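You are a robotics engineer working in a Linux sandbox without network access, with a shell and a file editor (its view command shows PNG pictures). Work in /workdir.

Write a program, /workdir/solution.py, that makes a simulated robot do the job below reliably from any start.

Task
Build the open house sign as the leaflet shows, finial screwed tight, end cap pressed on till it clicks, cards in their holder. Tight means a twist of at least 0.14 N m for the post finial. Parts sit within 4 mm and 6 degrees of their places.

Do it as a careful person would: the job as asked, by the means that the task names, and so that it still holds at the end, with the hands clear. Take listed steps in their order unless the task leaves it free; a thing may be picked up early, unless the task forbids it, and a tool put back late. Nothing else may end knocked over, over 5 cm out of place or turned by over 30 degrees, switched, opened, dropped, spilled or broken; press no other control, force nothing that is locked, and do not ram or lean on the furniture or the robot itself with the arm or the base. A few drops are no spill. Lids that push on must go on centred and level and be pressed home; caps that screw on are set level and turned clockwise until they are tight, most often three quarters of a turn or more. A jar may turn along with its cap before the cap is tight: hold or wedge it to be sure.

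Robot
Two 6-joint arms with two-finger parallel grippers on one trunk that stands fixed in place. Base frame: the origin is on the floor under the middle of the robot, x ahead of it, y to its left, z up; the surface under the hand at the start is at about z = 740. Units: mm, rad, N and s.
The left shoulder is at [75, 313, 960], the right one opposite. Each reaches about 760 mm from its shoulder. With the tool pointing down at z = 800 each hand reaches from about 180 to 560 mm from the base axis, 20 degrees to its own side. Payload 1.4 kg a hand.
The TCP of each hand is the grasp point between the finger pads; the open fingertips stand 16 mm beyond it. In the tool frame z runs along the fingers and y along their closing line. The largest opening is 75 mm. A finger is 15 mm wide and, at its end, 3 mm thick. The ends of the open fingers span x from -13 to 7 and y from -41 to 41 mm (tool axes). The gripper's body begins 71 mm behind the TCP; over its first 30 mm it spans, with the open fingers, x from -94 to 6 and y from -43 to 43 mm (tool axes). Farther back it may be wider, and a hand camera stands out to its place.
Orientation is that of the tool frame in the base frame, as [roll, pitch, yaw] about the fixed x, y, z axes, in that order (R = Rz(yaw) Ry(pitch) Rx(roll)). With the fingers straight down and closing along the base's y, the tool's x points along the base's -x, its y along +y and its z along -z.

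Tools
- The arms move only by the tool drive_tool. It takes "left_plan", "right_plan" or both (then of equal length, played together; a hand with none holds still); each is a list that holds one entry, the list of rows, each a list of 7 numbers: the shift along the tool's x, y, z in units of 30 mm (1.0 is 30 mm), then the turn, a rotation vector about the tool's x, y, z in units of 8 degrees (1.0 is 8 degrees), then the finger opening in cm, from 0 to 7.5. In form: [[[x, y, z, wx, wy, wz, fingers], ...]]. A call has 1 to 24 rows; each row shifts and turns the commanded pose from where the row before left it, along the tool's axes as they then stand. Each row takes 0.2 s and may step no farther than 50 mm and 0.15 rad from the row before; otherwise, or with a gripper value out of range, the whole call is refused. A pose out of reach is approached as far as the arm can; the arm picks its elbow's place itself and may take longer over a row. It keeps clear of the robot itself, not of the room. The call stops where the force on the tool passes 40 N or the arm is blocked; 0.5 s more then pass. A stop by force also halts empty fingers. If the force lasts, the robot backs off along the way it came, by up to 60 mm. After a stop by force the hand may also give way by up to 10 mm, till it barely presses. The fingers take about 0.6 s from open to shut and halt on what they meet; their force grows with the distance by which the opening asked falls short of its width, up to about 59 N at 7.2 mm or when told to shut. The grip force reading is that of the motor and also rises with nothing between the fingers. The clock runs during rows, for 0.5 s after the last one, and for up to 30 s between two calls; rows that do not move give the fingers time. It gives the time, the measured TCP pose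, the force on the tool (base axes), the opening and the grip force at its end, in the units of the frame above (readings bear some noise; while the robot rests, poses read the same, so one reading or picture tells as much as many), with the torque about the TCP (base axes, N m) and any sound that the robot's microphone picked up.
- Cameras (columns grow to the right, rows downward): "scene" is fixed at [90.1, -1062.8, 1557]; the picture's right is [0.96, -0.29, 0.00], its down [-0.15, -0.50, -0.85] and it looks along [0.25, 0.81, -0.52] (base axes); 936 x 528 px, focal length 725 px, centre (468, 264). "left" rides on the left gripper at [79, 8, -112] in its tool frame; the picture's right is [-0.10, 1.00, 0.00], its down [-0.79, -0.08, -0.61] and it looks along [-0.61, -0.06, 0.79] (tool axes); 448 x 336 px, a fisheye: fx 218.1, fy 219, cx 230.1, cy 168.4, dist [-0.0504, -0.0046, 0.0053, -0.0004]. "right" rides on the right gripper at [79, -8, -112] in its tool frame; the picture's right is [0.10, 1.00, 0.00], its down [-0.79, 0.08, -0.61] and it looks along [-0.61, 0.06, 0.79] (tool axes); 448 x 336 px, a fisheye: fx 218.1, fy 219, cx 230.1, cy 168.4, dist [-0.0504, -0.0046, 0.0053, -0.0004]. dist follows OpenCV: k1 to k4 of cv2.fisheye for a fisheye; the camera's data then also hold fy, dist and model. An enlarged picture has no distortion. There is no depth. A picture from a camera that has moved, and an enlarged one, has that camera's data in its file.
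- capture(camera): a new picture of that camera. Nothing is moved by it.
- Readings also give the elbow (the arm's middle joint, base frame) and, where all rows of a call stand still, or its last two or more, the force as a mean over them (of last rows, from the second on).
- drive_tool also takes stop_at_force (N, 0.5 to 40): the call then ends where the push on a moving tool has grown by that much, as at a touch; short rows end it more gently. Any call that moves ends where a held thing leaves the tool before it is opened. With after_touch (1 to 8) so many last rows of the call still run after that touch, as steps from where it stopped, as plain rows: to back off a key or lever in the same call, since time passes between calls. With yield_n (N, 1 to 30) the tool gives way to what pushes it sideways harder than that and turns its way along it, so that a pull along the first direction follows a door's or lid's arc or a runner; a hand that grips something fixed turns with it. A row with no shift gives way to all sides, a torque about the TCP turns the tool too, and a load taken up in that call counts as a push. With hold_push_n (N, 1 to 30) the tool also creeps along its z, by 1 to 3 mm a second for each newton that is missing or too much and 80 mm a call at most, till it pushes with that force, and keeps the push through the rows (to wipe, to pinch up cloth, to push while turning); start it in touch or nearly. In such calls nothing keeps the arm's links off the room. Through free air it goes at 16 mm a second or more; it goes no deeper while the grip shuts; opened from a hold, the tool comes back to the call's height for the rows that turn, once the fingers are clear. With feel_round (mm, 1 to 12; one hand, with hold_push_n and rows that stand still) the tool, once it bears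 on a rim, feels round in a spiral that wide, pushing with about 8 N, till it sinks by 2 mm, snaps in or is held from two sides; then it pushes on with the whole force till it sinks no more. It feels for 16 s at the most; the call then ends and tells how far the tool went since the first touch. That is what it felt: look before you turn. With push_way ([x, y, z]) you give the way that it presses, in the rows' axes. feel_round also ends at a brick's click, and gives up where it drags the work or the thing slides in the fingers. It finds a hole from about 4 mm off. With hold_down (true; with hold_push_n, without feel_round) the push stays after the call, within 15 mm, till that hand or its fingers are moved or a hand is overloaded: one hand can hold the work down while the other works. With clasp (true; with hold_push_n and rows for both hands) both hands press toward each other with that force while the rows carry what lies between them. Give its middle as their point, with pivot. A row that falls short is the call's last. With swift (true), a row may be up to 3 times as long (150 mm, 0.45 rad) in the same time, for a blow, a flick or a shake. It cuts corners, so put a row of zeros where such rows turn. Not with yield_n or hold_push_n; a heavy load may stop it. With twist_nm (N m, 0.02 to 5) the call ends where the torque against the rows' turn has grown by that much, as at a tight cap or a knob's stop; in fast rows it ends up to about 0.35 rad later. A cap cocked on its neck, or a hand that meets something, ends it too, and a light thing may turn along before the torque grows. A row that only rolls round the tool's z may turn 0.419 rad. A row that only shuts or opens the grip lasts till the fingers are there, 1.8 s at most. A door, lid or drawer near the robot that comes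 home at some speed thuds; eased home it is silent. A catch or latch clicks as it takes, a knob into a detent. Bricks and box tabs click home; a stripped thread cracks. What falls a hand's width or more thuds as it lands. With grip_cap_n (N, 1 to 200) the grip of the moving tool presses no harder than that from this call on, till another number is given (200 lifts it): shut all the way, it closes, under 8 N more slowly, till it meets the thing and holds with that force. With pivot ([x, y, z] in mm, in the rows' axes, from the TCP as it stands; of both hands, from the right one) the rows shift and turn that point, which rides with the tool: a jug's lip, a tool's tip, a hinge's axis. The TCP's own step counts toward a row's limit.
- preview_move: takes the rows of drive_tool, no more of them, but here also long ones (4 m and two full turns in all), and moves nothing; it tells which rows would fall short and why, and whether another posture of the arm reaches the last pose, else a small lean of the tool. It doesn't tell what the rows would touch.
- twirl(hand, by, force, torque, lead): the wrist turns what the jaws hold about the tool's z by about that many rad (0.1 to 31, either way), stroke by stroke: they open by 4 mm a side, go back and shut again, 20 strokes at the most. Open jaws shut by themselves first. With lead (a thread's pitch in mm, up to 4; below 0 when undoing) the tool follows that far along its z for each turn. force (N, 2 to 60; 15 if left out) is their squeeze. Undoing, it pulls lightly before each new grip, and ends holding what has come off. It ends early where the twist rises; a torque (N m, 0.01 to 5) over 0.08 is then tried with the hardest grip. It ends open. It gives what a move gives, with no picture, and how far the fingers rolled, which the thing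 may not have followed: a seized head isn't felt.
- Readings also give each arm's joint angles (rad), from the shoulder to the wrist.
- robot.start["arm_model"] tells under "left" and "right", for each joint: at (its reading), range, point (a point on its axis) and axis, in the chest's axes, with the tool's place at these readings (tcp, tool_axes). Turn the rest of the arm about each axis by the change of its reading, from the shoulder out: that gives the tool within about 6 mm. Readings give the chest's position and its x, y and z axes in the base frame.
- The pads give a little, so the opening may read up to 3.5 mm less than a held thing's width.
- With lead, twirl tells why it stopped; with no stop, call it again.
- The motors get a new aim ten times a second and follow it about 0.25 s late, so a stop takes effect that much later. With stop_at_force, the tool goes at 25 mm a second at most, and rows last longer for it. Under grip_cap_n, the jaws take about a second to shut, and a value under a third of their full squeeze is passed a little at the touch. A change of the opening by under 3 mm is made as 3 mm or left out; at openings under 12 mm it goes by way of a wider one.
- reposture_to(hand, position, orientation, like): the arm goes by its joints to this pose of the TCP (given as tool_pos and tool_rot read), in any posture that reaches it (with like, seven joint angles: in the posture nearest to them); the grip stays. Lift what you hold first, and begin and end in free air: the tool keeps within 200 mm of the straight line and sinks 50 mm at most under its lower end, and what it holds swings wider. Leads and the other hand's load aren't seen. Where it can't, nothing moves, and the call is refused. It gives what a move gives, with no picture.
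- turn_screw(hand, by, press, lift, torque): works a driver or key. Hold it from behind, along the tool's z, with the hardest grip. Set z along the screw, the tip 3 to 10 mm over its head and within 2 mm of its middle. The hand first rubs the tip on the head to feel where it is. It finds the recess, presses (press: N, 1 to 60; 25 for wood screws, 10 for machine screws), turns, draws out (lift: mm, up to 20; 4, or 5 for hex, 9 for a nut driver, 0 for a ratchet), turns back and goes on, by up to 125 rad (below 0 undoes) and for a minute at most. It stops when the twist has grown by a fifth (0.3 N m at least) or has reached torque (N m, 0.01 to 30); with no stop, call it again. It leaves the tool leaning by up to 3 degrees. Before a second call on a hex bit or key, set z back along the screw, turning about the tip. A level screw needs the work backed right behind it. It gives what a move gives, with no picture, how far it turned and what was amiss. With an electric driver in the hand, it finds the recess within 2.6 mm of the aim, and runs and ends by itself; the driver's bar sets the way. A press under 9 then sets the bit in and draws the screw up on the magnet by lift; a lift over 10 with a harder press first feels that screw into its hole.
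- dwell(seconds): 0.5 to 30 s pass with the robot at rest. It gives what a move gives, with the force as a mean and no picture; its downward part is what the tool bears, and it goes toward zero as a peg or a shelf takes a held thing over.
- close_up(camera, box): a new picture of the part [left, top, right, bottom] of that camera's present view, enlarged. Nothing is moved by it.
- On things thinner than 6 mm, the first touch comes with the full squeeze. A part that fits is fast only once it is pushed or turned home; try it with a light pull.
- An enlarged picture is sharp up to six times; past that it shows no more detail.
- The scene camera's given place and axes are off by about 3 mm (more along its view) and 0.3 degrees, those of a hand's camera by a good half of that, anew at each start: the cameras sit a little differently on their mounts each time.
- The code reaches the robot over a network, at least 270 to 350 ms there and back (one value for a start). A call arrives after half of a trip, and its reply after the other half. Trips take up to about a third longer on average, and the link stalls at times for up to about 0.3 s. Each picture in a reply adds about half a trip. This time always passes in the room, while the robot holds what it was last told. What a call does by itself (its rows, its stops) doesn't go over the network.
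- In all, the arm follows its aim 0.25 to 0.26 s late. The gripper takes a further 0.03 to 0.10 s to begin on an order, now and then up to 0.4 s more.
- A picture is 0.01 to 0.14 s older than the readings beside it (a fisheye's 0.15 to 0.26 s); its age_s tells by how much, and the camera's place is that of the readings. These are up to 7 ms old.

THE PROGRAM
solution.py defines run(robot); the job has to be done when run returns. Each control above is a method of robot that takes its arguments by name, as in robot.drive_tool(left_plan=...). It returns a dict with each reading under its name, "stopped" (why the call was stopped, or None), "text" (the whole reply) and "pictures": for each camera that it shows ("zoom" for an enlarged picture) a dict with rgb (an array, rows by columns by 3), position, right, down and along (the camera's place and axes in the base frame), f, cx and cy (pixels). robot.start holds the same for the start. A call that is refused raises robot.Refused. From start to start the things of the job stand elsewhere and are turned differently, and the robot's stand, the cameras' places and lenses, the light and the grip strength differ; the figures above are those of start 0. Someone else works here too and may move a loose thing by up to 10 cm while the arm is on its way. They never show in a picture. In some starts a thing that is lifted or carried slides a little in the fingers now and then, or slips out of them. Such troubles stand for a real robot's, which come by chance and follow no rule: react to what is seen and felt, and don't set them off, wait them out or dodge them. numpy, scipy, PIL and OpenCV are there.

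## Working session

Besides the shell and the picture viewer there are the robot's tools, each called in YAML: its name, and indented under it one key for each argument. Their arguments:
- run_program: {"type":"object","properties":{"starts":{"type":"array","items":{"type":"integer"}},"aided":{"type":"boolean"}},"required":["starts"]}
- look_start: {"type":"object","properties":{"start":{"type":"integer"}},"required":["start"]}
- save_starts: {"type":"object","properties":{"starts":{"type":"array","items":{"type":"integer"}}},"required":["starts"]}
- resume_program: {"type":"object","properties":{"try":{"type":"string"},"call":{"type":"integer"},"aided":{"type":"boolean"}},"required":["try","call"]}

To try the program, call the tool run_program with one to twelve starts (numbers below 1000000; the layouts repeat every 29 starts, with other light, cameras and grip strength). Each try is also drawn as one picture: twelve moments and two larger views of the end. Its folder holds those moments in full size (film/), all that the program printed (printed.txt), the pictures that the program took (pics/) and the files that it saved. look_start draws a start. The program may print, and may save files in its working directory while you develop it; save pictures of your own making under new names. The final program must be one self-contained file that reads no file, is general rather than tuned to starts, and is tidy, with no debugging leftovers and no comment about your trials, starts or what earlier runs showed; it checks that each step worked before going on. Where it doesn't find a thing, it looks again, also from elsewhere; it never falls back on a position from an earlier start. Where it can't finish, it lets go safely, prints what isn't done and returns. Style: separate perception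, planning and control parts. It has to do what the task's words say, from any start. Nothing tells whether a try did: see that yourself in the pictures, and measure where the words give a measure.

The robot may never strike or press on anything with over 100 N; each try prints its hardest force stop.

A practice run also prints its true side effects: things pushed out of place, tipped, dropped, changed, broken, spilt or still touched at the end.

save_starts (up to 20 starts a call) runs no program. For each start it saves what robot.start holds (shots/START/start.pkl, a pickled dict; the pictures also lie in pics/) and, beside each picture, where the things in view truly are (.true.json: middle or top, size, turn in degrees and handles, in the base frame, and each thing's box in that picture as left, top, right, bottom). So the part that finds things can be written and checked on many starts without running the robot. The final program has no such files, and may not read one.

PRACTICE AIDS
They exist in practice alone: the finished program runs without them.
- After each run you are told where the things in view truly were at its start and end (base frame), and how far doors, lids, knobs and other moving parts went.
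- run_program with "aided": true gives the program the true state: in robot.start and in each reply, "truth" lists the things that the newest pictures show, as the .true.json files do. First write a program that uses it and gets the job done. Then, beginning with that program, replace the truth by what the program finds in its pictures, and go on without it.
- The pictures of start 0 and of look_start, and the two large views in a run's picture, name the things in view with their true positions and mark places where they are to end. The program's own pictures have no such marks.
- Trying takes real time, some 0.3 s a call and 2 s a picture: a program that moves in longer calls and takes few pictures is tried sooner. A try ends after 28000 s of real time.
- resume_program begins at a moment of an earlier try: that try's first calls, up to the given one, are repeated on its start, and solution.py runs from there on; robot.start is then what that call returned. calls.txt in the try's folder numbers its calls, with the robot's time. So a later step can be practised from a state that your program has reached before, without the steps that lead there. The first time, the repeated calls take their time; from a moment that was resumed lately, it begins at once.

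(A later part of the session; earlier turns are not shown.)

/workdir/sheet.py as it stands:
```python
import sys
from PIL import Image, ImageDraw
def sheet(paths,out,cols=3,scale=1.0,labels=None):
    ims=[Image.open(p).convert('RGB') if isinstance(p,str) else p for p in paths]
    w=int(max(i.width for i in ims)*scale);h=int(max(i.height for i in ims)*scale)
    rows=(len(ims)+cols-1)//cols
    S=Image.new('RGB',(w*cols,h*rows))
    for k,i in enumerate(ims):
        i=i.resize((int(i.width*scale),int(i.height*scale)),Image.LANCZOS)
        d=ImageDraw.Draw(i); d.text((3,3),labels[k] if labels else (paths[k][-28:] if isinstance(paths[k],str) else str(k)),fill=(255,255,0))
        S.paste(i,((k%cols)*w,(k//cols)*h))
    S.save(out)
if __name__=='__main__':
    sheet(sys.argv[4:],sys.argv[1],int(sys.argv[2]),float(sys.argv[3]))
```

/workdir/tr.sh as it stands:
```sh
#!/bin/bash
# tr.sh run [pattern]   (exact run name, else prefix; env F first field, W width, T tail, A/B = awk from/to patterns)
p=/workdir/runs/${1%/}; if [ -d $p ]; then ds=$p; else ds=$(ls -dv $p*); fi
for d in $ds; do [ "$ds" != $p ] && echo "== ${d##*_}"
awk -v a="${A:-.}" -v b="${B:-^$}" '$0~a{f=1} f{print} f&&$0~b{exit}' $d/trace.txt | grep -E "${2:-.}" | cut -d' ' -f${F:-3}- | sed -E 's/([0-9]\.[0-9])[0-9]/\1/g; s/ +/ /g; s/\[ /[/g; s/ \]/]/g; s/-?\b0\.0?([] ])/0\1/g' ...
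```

View /workdir/v/a.png

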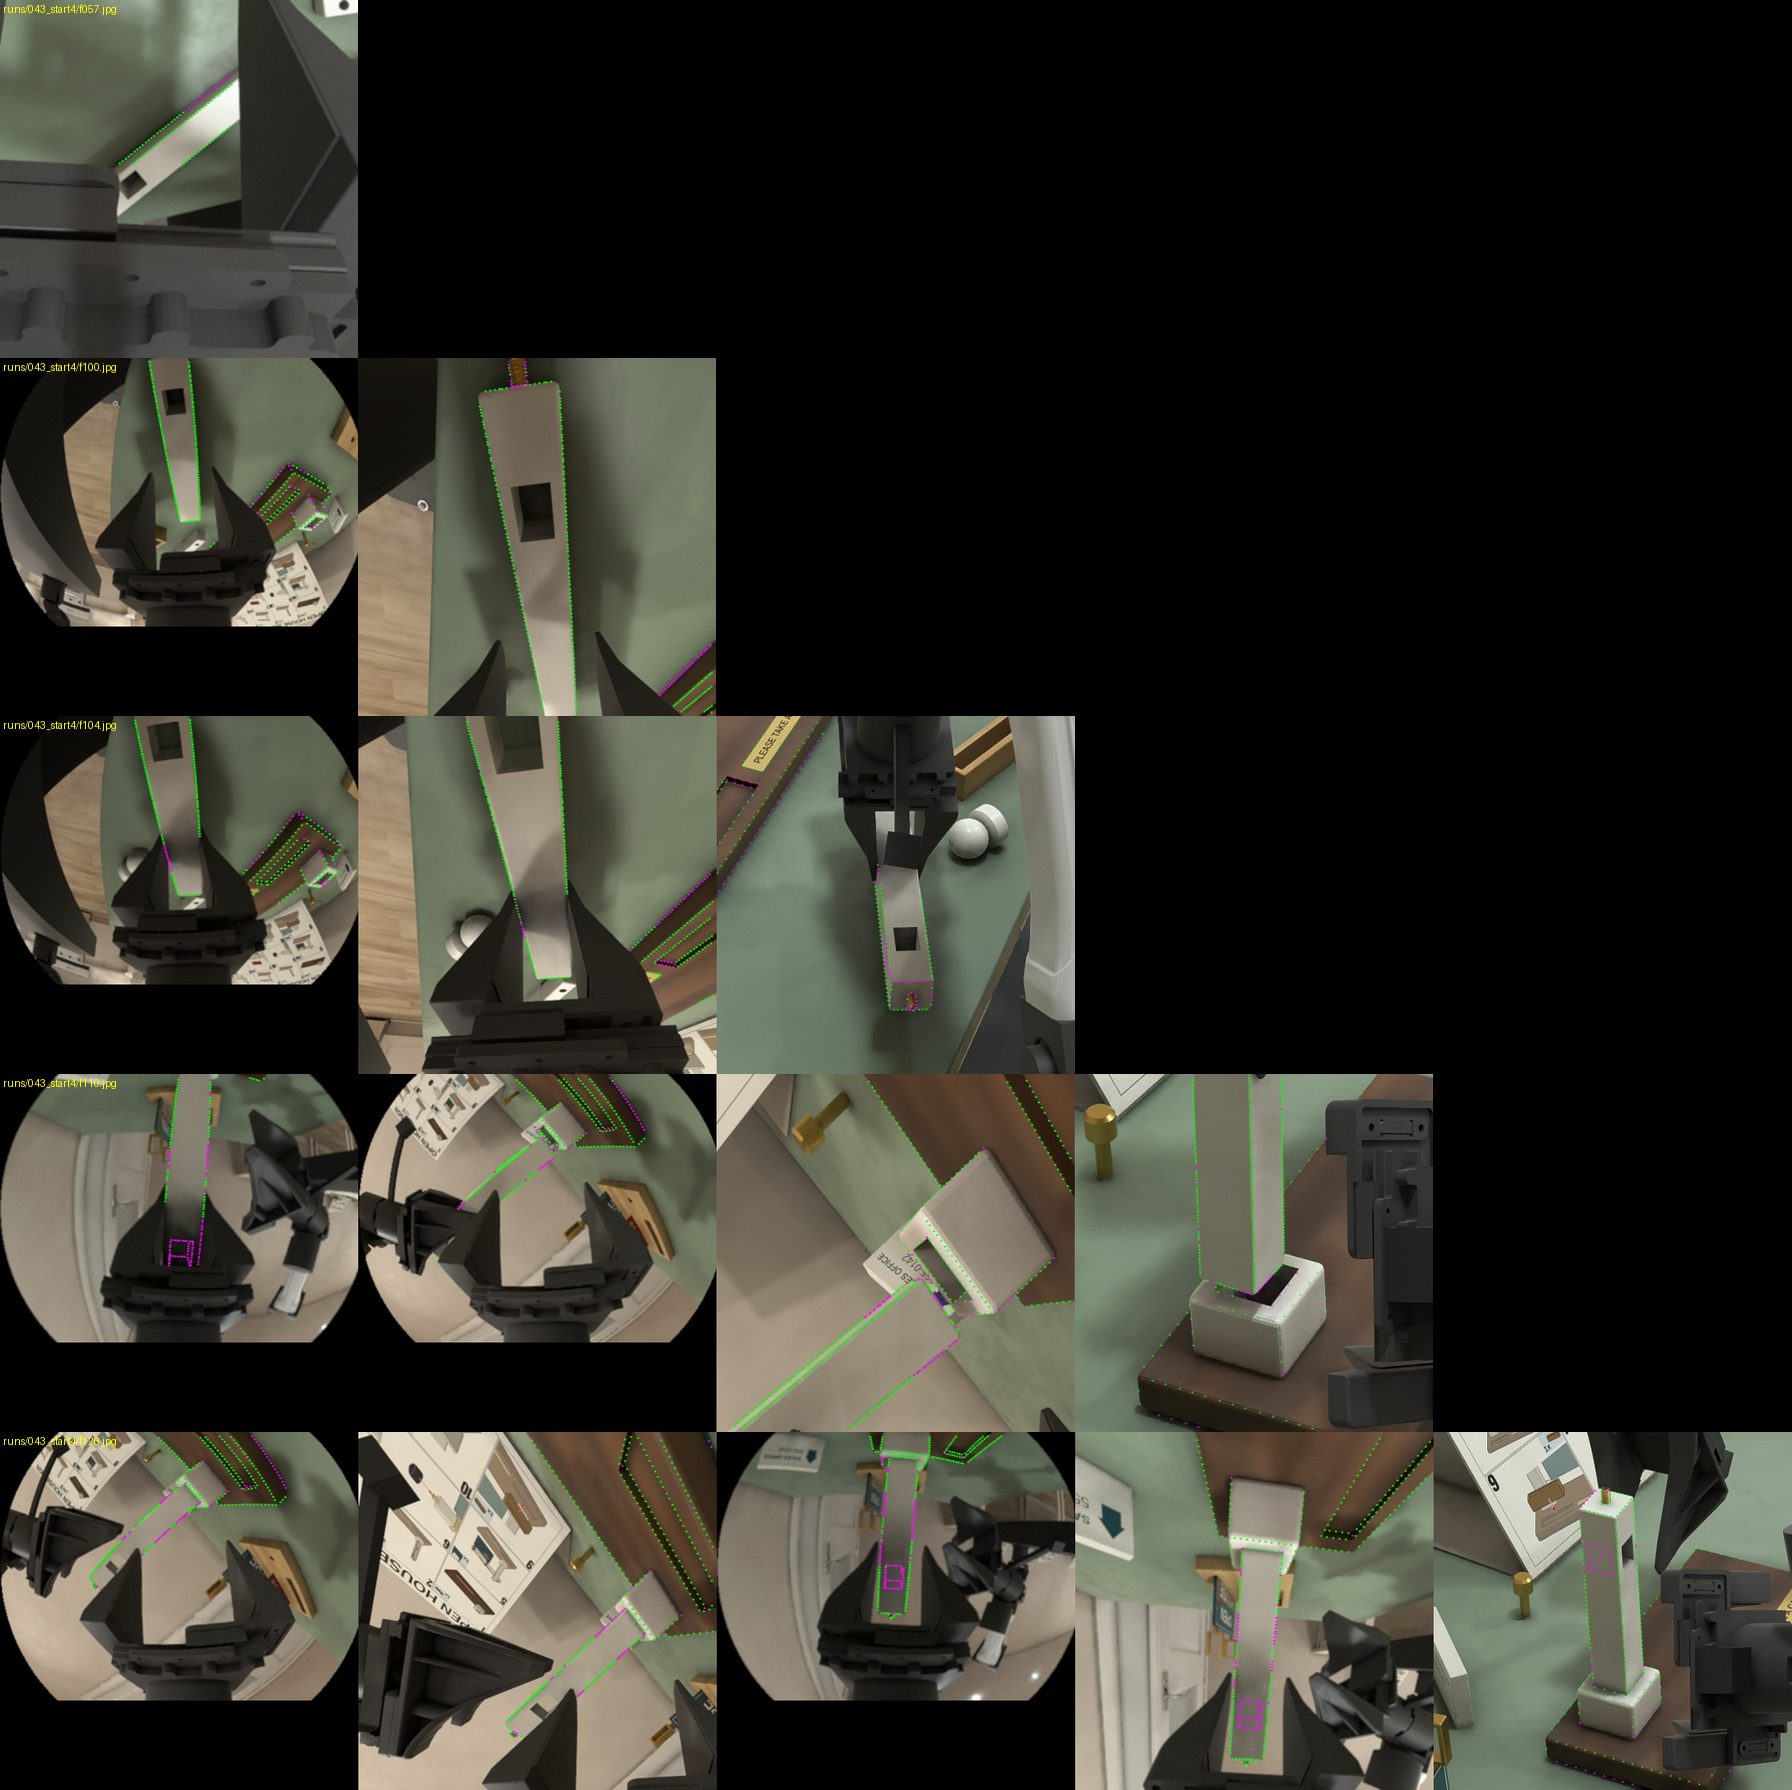

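```bash
cd /workdir && A='MOVE finial' H=100 F=1 W=130 ./tr.sh 043_start7 'finial|TROUBLE|gap|held|seen|press|steer -2'
```

```text
555 1360s MOVE finial take right 14.3 
558 1367s fit#194 finial n159 f78 w50 moved 2.0mm 0.3deg
563 1371s fit#196 finial n164 f74 w41 moved 1.8mm 0.1deg
565 1374s gap 29.1 32
569 1382s fit#198 finial n197 f74 w39 moved 0.5mm 0.8deg
569 1382s held [1.3 0 0 0.2 0.3 0.6]
569 1382s checkpoint finial take
569 1387s MOVE finial set down right 10.9 
571 1400s TEXT drive_tool stopped in row 6 (right hand): the held thing left the tool; the commanded pose is now the measured one
572 1401s TROUBLE a move was stopped: stopped in row 6 (right hand): the held thing left the tool; the commanded pose is now the m
595 1439s fit#210 finial n238 f73 w44 moved 0.0mm 0.0deg
597 1441s fit#211 finial n220 f15 w4 moved 0.0mm 0.0deg
597 1441s FIND finial 0 0.6 off 3mm 177deg
597 1443s MOVE finial take right 9.1 
601 1451s fit#213 finial n167 f70 w50 moved 1.3mm 0.3deg
606 1456s fit#215 finial n173 f68 w46 moved 0.3mm 0.1deg
610 1461s gap 28.8 32
614 1468s fit#217 finial n228 f68 w33 moved 0.9mm 1.2deg
614 1468s held [1.9 0 -0.5 -0.5 0.7 -0.6]
614 1468s checkpoint finial take
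614 1468s MOVE finial place right 6.5 
618 1495s checkpoint finial lined up
623 1503s fit#219 finial n283 f61 w32 moved 3.4mm 4.1deg
623 1504s seen -12.7 [-1.6 3.0 0] [1.5 4.5 0.6]
631 1517s fit#221 finial n266 f62 w36 moved 0.7mm 1.2deg
631 1518s seen -6.5 [0 -1.2 0] [0 1.2 0]
633 1522s steer -2.5 [-0.6 -1.8 -2.5] [-0.4 0.4 -0.1]
634 1523s steer -2.5 [0.8 1.0 2.5] [0.7 -0.2 0]
635 1524s steer -2.5 [0.8 1.0 2.5] [0.7 -0.2 0]
636 1526s steer -2.5 [0.5 0 -0.1] [0 0 0]
637 1528s press 3.0 1 0 -> 1.8 [0.4 1.8 0] [-0.1 0 0] [-2.2, -5.6, -0.5]
638 1534s press 4.8 2.5 1.0 -> 2.9 [-0.3 1.2 0] [-0.3 -0.5 0.2] [-3.2, -7.2, -0.5]
643 1541s fit#223 finial n250 f61 w36 moved 0.3mm 0.3deg
643 1542s seen 0.1 [-1.3 2.4 0] [-0.1 -0.9 0.3]
643 1542s ENTERED finial 0
644 1550s press 5.4 3 1 -> 2.8 [0 1.3 0] [-0.7 -1.5 0] [2.2, 6.7, 5.4]
649 1557s fit#225 finial n250 f62 w36 moved 0.5mm 0.2deg
649 1558s seen 0.1 [-1.3 2.2 0] [-0.6 -1.9 0.1]
657 1575s fit#227 finial n393 f21 w11 moved 6.7mm 4.5deg
657 1575s SIGN {'finial': '12.0/0.3'} true po+1.0 ar+1.0 pa-1.5 ri+2.5z929
663 1589s fit#229 finial n405 f9 w6 moved 0.1mm 0.2deg
663 1589s SIGN {'finial': '11.9/0.3'} true po+1.0 ar+1.0 pa-1.5 ri+2.5z929
669 1602s fit#231 finial n395 f6 w5 moved 0.3mm 0.3deg
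669 1603s SIGN {'finial': '11.9/0.2'} true po+1.0 ar+1.0 pa-1.5 ri+2.5z929
669 1603s TROUBLE the finial isn't seen on the sign
692 1640s fit#243 finial n278 f10 w5 moved 3.0mm 0.1deg
693 1645s fit#244 finial n110 f10 w4 moved 0.0mm 0.0deg
694 1647s fit#245 finial n89 f9 w4 moved 0.0mm 0.0deg
695 1648s fit#246 finial n82 f12 w6 moved 0.0mm 0.0deg
696 1649s fit#247 finial n86 f19 w6 moved 0.0mm 0.0deg
698 1652s fit#248 finial n191 f8 w3 moved 0.0mm 0.0deg
699 1654s fit#249 finial n48 f23 w11 moved 0.0mm 0.0deg
699 1654s FIND finial 0 0.2 off 424mm 34deg
699 1657s FIND finial 14 0.2 off 424mm 34deg
699 1657s UNSURE 0 ['finial']
708 1673s fit#255 finial n221 f14 w8 moved 3.5mm 0.1deg
709 1677s fit#256 finial n116 f20 w7 moved 0.0mm 0.0deg
710 1678s fit#257 finial n115 f15 w7 moved 0.0mm 0.0deg
711 1680s fit#258 finial n50 f14 w7 moved 0.0mm 0.0deg
712 1682s fit#259 finial n115 f19 w5 moved 0.0mm 0.0deg
713 1683s fit#260 finial n50 f21 w9 moved 0.0mm 0.0deg
714 1684s fit#261 finial n107 f14 w9 moved 0.0mm 0.0deg
714 1684s FIND finial 0 0.2 off 472mm 149deg
714 1686s FIND finial 14 0.2 off 472mm 149deg
714 1686s UNSURE 1 ['finial']
721 1698s fit#267 finial n213 f5 w4 moved 1.9mm 0.0deg
723 1704s fit#268 finial n241 f9 w3 moved 0.0mm 0.0deg
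724 1706s fit#269 finial n107 f15 w7 moved 0.0mm 0.0deg
726 1708s fit#270 finial n149 f14 w6 moved 0.0mm 0.0deg
728 1712s fit#271 finial n201 f14 w5 moved 0.0mm 0.0deg
730 1714s fit#272 finial n217 f4 w4 moved 0.0mm 0.0deg
732 1716s fit#273 finial n147 f8 w3 moved 0.0mm 0.0deg
732 1716s FIND finial 0 0.1 off 508mm 168deg
732 1717s FIND finial 14 0.1 off 508mm 168deg
732 1717s UNSURE 2 ['finial']
739 1730s fit#279 finial n280 f10 w5 moved 2.2mm 0.0deg
740 1734s fit#280 finial n121 f9 w3 moved 0.0mm 0.0deg
741 1735s fit#281 finial n92 f9 w4 moved 0.0mm 0.0deg
742 1736s fit#282 finial n81 f12 w6 moved 0.0mm 0.0deg
743 1737s fit#283 finial n86 f20 w6 moved 0.0mm 0.0deg
744 1739s fit#284 finial n67 f20 w6 moved 0.0mm 0.0deg
746 1741s fit#285 finial n202 f11 w4 moved 0.0mm 0.0deg
746 1741s FIND finial 0 0.2 off 271mm 56deg
746 1743s FIND finial 14 0.2 off 271mm 56deg
746 1743s UNSURE 3 ['finial']
755 1758s fit#291 finial n213 f14 w7 moved 3.2mm 0.1deg
756 1764s fit#292 finial n115 f19 w7 moved 0.0mm 0.0deg
757 1765s fit#293 finial n115 f15 w7 moved 0.0mm 0.0deg
758 1767s fit#294 finial n115 f20 w5 moved 0.0mm 0.0deg
759 1769s fit#295 finial n26 f22 w10 moved 0.0mm 0.0deg
760 1771s fit#296 finial n49 f21 w9 moved 0.0mm 0.0deg
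761 1772s fit#297 finial n107 f13 w9 moved 0.0mm 0.0deg
761 1772s FIND finial 0 0.2 off 510mm 127deg
761 1774s FIND finial 14 0.2 off 510mm 127deg
761 1774s UNSURE 4 ['finial']
768 1786s fit#303 finial n179 f5 w5 moved 1.4mm 0.0deg
769 1790s fit#304 finial n109 f13 w5 moved 0.0mm 0.0deg
771 1793s fit#305 finial n240 f9 w3 moved 0.0mm 0.0deg
773 1796s fit#306 finial n154 f13 w5 moved 0.0mm 0.0deg
775 1798s fit#307 finial n147 f15 w6 moved 0.0mm 0.0deg
```

```bash
cd /workdir && for d in runs/039* runs/040* runs/043*; do A='finial lined' B='SIGN' ./tr.sh ${d##*/} 'press|seen|SIGN|steer -2' | awk '/^steer/{s=$3" "$4" "$5; next} /^press/{if(s){printf "S%s ",s; s=""; p=1}; printf "p%s ",$6; next} /^seen/&&p{printf "seen %s %s %s| ",$2,$3,$4} /^SIGN/{print $3}' ; done;  python3 sheet.py v/a.png 1 0.8 runs/043_start7/f{221,225,229}.jpg
```

```text
S[-0.5 0.1 -1.4] p2.7 seen 1.9 [-0.2 0.9| p5.8 seen 5.0 [0.1 0.4| seen -11.2 [-5.1 1.1| seen -6.6 [0.5 3.0| S[-0.1 0.4 0] p5.5 seen 4.9 [0.3 -0.3| p5.1 seen 4.8 [0.3 -0.4| seen -13.1 [-3.6 4.5| seen -8.1 [0.1 -0.5| seen 11.3 [0.3 1.1| S[-0.3 0.3 -0.7] p24.5 seen 23.6 [0.5 0.2| S[-0.3 0.1 -0.8] p5.1 seen 5.1 [-0.2 -0.3| p5.2 seen 5.1 [-0.2 -0.2| p0.3 seen -14.5 [1.6 3.6| seen -6.8 [-0.2 1.2| S[-0.3 0.2 0.6] p5.0 seen 3.2 [0.2 -0.1| p4.2 seen 3.6 [0.1 -0.7| p5.1 seen 3.6 [0 -0.6| p4.7 seen 3.7 [0 -0.6| p5.9 seen 3.8 [0 -0.5| seen -15.0 [-1.0 2.2| seen -9.9 [0.7 2.2| seen 15.4 [-0.3 1.3| S[-0.3 -0.4 1.0] p25.3 seen 23.7 [0.2 -1.1| S[0 -0.1 -0.9] p1.8 p5.4 seen 4.8 [0 0| p5.7 seen 4.9 [0 0.1| p1.0 seen -13.0 [-3.2 0.5| seen -8.8 [-1.1 -0.7| S[-0.7 0.2 -0.7] p4.6 seen 3.7 [0.1 -0.6| p4.4 seen 3.6 [0.1 -0.7| p4.7 seen 3.9 [0.2 -0.7| seen -16.8 [4.3 1.1| seen -9.7 [-1.7 -0.5| seen 11.4 [1.3 1.1| S[0.4 0.3 0.1] p23.9 seen 23.6 [0.6 1.0| S[-0.5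 0 -0.3] p6.2 seen 4.9 [0 0| p6.8 seen 4.9 [0.1 0| seen -17.9 [-1.5 -0.2| seen -8.9 [0.4 -0.2| S[0 -0.5 0] p5.5 seen 4.1 [0.2 -0.6| p5.0 seen 4.3 [0.2 -0.6| seen -17.4 [-0.2 -1.2| seen -8.0 [0.7 1.9| seen 12.0 [-0.3 1.1| S[0.4 0 0.2] p24.9 seen 23.7 [0.8 -0.2| S[0 0.1 -0.4] p2.6 seen 2.9 [0.1 -0.5| p5.4 seen 5.0 [-0.2 0| seen -13.1 [-3.7 -2.3| seen -8.1 [-2.1 -2.0| S[0.6 0.5 0.4] p5.1 seen 4.1 [0.2 -0.6| p4.3 seen 4.0 [0.2 -0.7| seen -16.6 [-0.4 0.2| seen -9.0 [0.7 -0.5| seen 12.9 [0 1.0| S[-0.8 -0.1 0] p24.4 seen 23.7 [-0.1 -0.2| S[0.5 0.3 -0.5] p3.5 seen 5.0 [0 0| p6.3 seen 4.9 [0.1 -0.2| p0.4 seen -12.8 [-1.0 1.8| seen -7.5 [0.1 -0.4| S[-0.6 0 0] p5.5 seen 4.4 [0.2 -0.2| p5.6 seen 4.4 [0.2 -0.2| seen -18.7 [5.0 3.0| seen -7.6 [-0.5 1.2| seen 12.1 [-0.3 1.4| S[-0.4 -0.4 0.3] p25.0 seen 23.8 [0.4 1.3| S[-0.1 -0.4 0.4] p4.5 seen 4.6 [-0.2 0.2| p6.1 seen 4.6 [-0.1 0.2| '6.4/0.2'}
S[0.5 0 -0.3] p3.3 seen 2.6 [0.4 -0.3| p5.8 seen 5.0 [0.1 0.3| '6.1/0.1'}
S[0.2 0 2.2] p4.2 seen 5.1 [-0.4 0| p6.0 seen 5.0 [0.1 0| '6.3/0.2'}
S[0.5 1.2 -0.8] p0.8 p5.9 seen 4.7 [-0.1 -0.4| p5.7 seen 4.6 [0 -0.2| '6.1/0.1'}
S[-0.5 0.2 -1.8] p3.1 seen 3.5 [-0.1 -0.3| p4.6 seen 4.8 [0 0.1| '6.2/0.1'}
'1.3/3.0',
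S[0.1 0.1 -1.5] p3.2 seen 1.5 [-0.1 0.4| p6.6 seen 5.0 [0 -0.1| '6.2/0.2'}
S[0 -0.2 -2.7] p3.3 seen 2.7 [0 -0.3| p5.5 seen 4.7 [-0.1 0.2| '6.3/0.2'}
S[-0.2 0.5 -0.2] p4.2 seen 5.0 [-0.2 -0.2| p6.5 seen 5.1 [-0.2 -0.1| '6.0/0.0'}
S[0.1 0.4 -1.0] p4.1 seen 5.1 [0 0| p6.3 seen 5.1 [-0.1 0| '5.9/0.2'}
S[-0.5 0 0.2] p2.5 seen 2.9 [-0.2 -0.2| p5.1 seen 4.8 [0.1 -0.1| '6.1/0.3'}
S[0 0 -2.0] p5.0 seen 4.9 [0 -0.2| p6.8 seen 4.9 [0 -0.2| '6.2/0.1'}
S[0 0 -1.4] p3.4 seen 3.0 [0.1 0.1| p5.2 seen 4.9 [0 0| '6.2/0.2'}
S[0.5 0 -0.1] p1.8 p2.9 seen 0.1 [-1.3 2.4| p2.8 seen 0.1 [-1.3 2.2| '12.0/0.3'}
S[-0.3 0.1 1.8] p2.7 seen 3.3 [0.1 -0.4| p5.7 seen 4.8 [0 -0.1| '6.1/0.1'}
S[-0.3 0 -0.5] p1.1 p4.9 seen 5.0 [0 -0.2| p6.7 seen 4.9 [0 -0.1| '6.2/0.0'}
```

View /workdir/v/a.png

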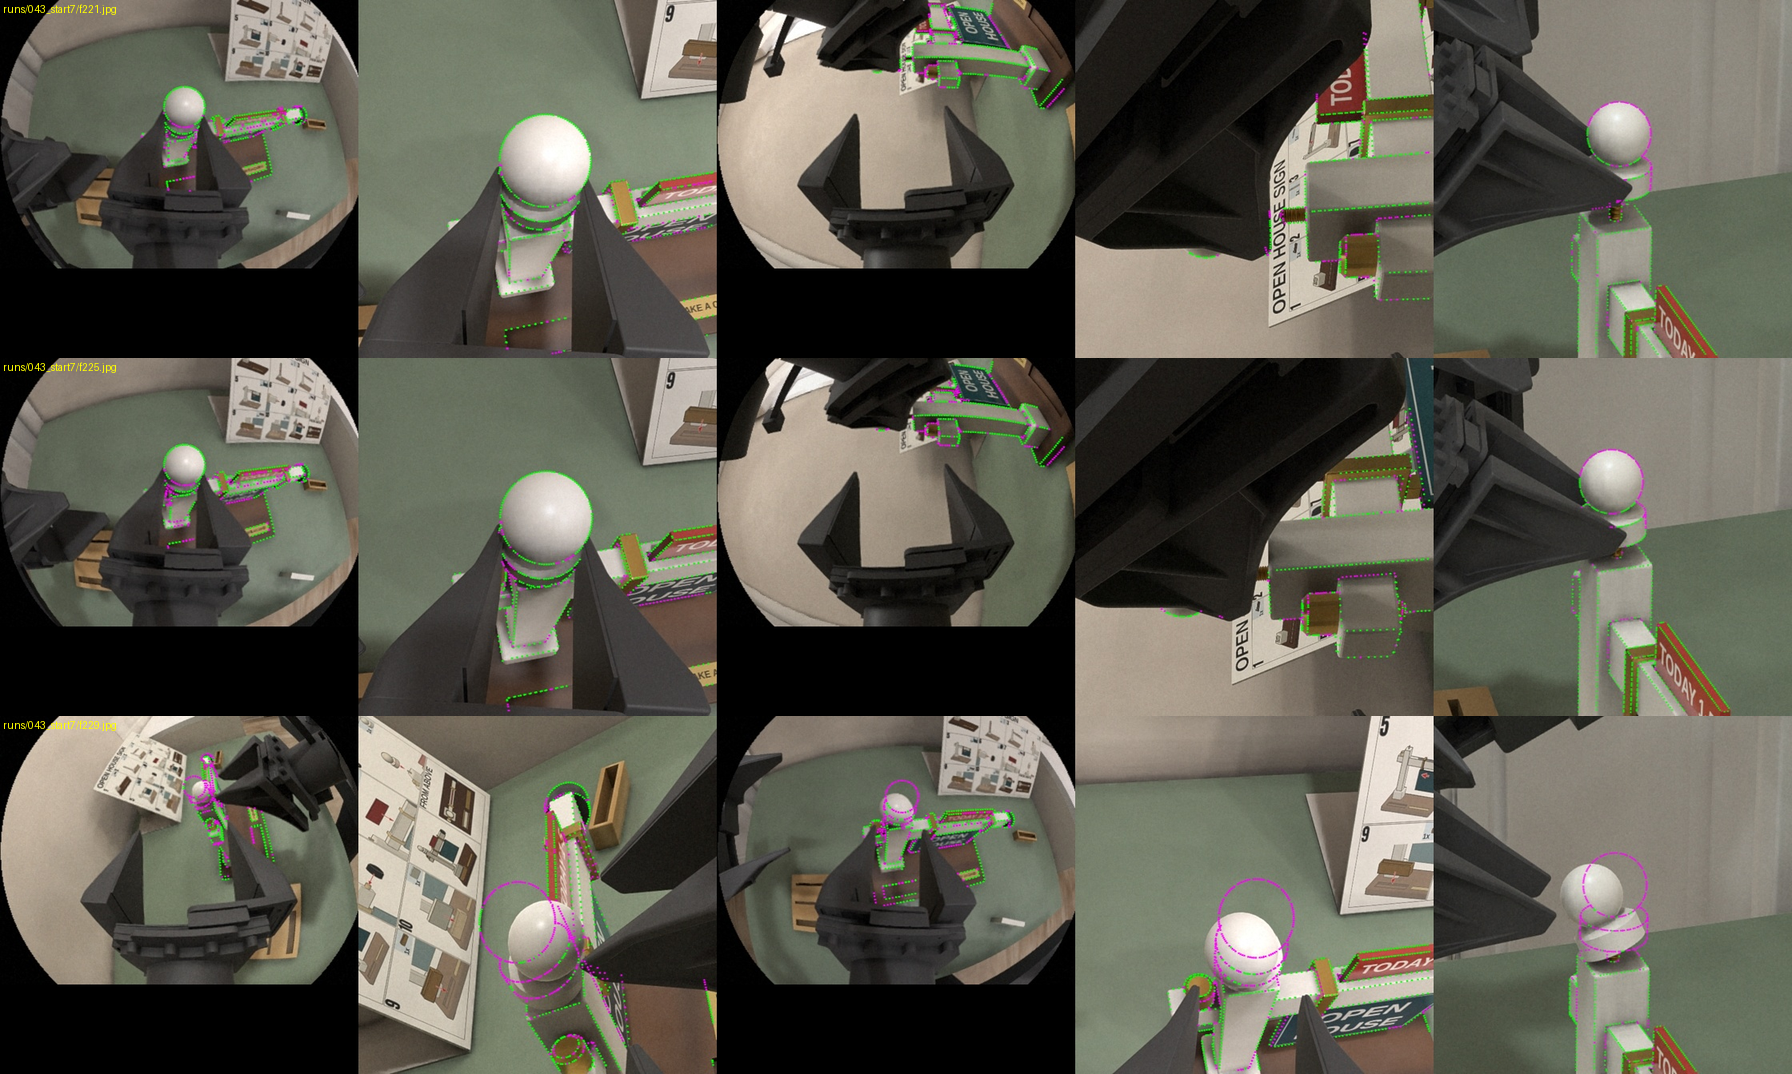

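```bash
cd /workdir && A='MOVE holder' H=110 F=1 W=130 ./tr.sh 043_start12 'holder|cards|TROUBLE|gap|held|seen|press|steer -2|edge' | cut -d' ' -f1,3-
```

```text
1078 MOVE holder take right 14.5 
1081 fit#379 holder n162 f65 w42 moved 1.0mm 0.2deg
1086 fit#381 holder n164 f62 w48 moved 0.6mm 0.1deg
1088 gap 25.2 26.0
1093 fit#383 holder n244 f66 w52 moved 1.3mm 0.4deg
1093 held [-1.0 0.1 0.9 0.3 0.2 0.2]
1093 checkpoint holder take
1093 MOVE holder hand over right 12.7 
1095 TEXT drive_tool stopped in row 6 (right hand): the held thing left the tool; the commanded pose is now the measured one
1096 TROUBLE a move was stopped: stopped in row 6 (right hand): the held thing left the tool; the commanded pose is now the 
1114 twins holder ['52+0', '50+0', '79+0', '82+4', '85+0', '75+0', '75+0', '83+0']
1114 fit#393 holder n54 f82 w51 moved 0.0mm 0.0deg
1116 twins holder ['87+0', '86+0', '78+0', '74+4', '80+0', '50+0', '51+0', '79+0']
1116 fit#394 holder n78 f86 w53 moved 0.0mm 0.0deg
1118 twins holder ['79+0', '81+0', '53+0', '54+4', '85+0', '77+0', '74+0', '84+0']
1118 fit#395 holder n75 f85 w52 moved 0.0mm 0.0deg
1118 FIND holder 0 0.7 off 2mm 90deg
1120 fit#396 cards n367 f79 w58 moved 0.2mm 0.1deg
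1120 MOVE holder take right 16.1 
1123 fit#398 holder n129 f74 w55 moved 2.4mm 0.6deg
1128 fit#400 holder n122 f71 w54 moved 0.6mm 0.3deg
1132 gap 27.0 28.0
1136 fit#402 holder n161 f77 w59 moved 0.8mm 0.6deg
1136 held [1.1 0 -0.5 0.1 0.5 0.5]
1136 checkpoint holder take
1136 MOVE holder hand over right 13.2 
1143 fit#403 holder n231 f51 w28 moved 0.8mm 0.4deg
1149 fit#404 holder n230 f57 w29 moved 1.9mm 0.2deg
1151 gap 25.2 26.0
1157 fit#406 holder n288 f54 w29 moved 0.7mm 0.7deg
1157 checkpoint holder hand over
1157 MOVE holder place left 3.9 
1160 checkpoint holder lined up
1164 fit#408 holder n342 f52 w31 moved 0.8mm 0.2deg
1164 seen -19.6 [-0.6 -2.2 0] [0 0 -0.1]
1171 fit#410 holder n345 f56 w30 moved 0.2mm 0.3deg
1171 seen -9.4 [0 -1.8 0] [0 0 -0.1]
1173 steer -2.5 [0.9 0.1 0.2] [0 -0.1 0]
1174 edge [49. 13. 0] -> 4.1 [0.7 -1.3 0]
1175 press 6 2.5 1.0 -> 5.2 [-0.2 -1.0 0] [-0.3 -0.1 -0.1] [-0.3, 0.3, 5.3]
1179 fit#412 holder n305 f50 w30 moved 0.1mm 0.2deg
1179 seen 4.3 [0.7 0.2 0] [-0.3 -0.2 0.1]
1179 ENTERED holder 0
1180 press 6.0 2.5 0 -> 5.0 [0.1 -1. 0] [-0.3 -0.2 0] [0.4, 1.9, 6.1]
1184 fit#414 holder n308 f51 w30 moved 0.1mm 0.2deg
1184 seen 4.3 [0.8 0.1 0] [-0.4 -0.5 0.2]
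1191 fit#416 holder n327 f54 w31 moved 0.1mm 0.2deg
1191 SIGN {'holder': '-0.1/0.6'} true po+1.0 ar+1.0 pa-2.5 ri-0.5z929
1191 checkpoint holder place
1191 PLACED holder 0 0.5 0.7
1191 checkpoint holder installed
1191 MOVE cards take left 6.8 
1194 fit#418 cards n234 f78 w50 moved 1.0mm 0.3deg
1200 fit#420 cards n244 f85 w47 moved 1.4mm 0.2deg
1202 gap 12.6 13
1206 fit#422 cards n349 f90 w76 moved 1.4mm 0.3deg
1206 held [0.7 0.4 -0.3 -0.1 0 0.1]
1206 checkpoint cards take
1206 MOVE cards place left 4.9 
1208 checkpoint cards lined up
1213 fit#424 cards n537 f83 w65 moved 0.2mm 0.1deg
1213 seen -16.3 [4.5 0.7 0] [0.1 0 0.3]
1220 fit#426 cards n447 f85 w69 moved 0.2mm 0.2deg
1220 seen -7.7 [0.6 2.2 0] [0.3 0.2 0]
1222 steer -2.5 [0.3 0 0.3] [0.2 0.1 -0.3]
1223 edge [44.5 -6.5 0] -> 0 [2.6 -5.5 0]
1224 press 3.0 2.5 1.0 -> 0.5 [2.7 -2.7 0] [-0.3 -0.1 0] [2.3, 2.1, 4.8]
1229 fit#428 cards n547 f86 w75 moved 0.2mm 0.3deg
1229 seen -0.8 [3.5 -1.9 0] [-0.7 0 0.2]
1239 fit#430 cards n547 f88 w75 moved 0.1mm 0.2deg
1239 seen -8.1 [1.7 0.2 0] [0.1 0 0.3]
1241 steer -2.5 [0.1 -0.3 0.9] [0.1 0.2 0.2]
1242 edge [-44.5 -6.5 0] -> -0.2 [2.4 -4.9 0]
1243 press 2.7 2.7 1.1 -> 0.1 [1.9 -1.9 0] [-0.5 -0.3 0] [3.1, -0.4, 3.5]
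1247 fit#432 cards n456 f85 w73 moved 0.4mm 0.3deg
1247 seen -0.6 [2.0 -1.8 0] [-0.4 -0.4 0.1]
1257 fit#434 cards n552 f86 w73 moved 0.9mm 0.5deg
1257 seen -7.6 [-1.3 -0.5 0] [0.1 0.5 0.2]
1259 steer -2.5 [-0.8 0.3 -0.1] [0 0.2 0.3]
1260 steer -2.5 [-1.2 -0.3 -0.8] [0 0.2 0.2]
1261 steer -2.5 [0.1 0.1 -0.2] [0 0.1 0.3]
1262 press 3.0 1 0 -> 1.2 [-0.6 -0.3 0] [-0.2 0.5 0.2] [-4.5, 2.6, 4.2]
1263 press 4.2 2.9 1.2 -> 1.3 [1.2 -1.7 0] [-0.6 0.1 0.1] [0.9, 1.4, 6.6]
1267 fit#436 cards n451 f85 w71 moved 0.7mm 0.5deg
1267 seen -0.7 [2.0 -1.9 0] [-0.7 -0.1 0]
1276 fit#438 cards n433 f87 w72 moved 0.1mm 0.3deg
1276 seen -7.7 [0.6 0.9 0] [0 0.5 0.3]
1278 steer -2.5 [0 -0.3 0.7] [0 0.4 0.1]
1279 edge [44.5 -6.5 0] -> -0.6 [0.7 -6.2 0]
1280 press 2.3 3.1 1.3 -> 0.3 [2.6 -2.9 0] [-0.7 -0.3 0.1] [1.6, 0.8, 5.2]
1285 fit#440 cards n550 f85 w73 moved 0.4mm 0.7deg
1285 seen -0.5 [2.0 -2.7 0] [-0.3 -0.3 0]
1295 fit#442 cards n550 f85 w62 moved 0.2mm 0.3deg
1295 seen -5.4 [-1.7 0.2 0] [0.6 -0.3 0.2]
1297 steer -2.5 [-0.3 0.7 -3.2] [0.8 0.1 0.4]
1298 edge [-44.5 -6.5 0] -> 0.4 [1.0 -4.8 0]
1299 press 3.4 3.3 1.5 -> -0.1 [2.6 -2.0 0] [-0.9 -0.4 0] [-1.5, 0.8, 3.8]
1304 fit#444 cards n555 f86 w72 moved 0.5mm 0.8deg
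1304 seen -0.4 [3.0 -1.7 0] [-0.2 -0.4 0]
1314 fit#446 cards n559 f86 w70 moved 0.3mm 0.4deg
1314 seen -6.5 [-0.7 -0.4 0] [-0.1 0.1 0.1]
1316 steer -2.5 [-0.3 0.5 0.1] [-0.1 0.1 0.2]
1317 steer -2.5 [-0.3 -0.3 -0.4] [-0.1 0 0.1]
1318 press 3.0 1 0 -> 0.1 [0.6 -0.8 0] [-0.5 0.1 0.1] [-3.6, 1.0, 4.6]
1319 press 3.1 3.5 1.6 -> 0 [0.2 -1.2 0] [-1.1 0 0] [0.6, 0.8, 6.4]
1324 fit#448 cards n554 f86 w65 moved 0.2mm 0.3deg
1324 seen -1.2 [0.3 -1.7 0] [-1.2 0.1 -0.1]
1333 fit#450 cards n437 f85 w60 moved 0.1mm 0.1deg
1333 seen -8.3 [0.2 0 0] [-0.4 0.3 0.1]
1335 steer -2.5 [-0.1 0.2 0.3] [-0.5 0.2 0.1]
```

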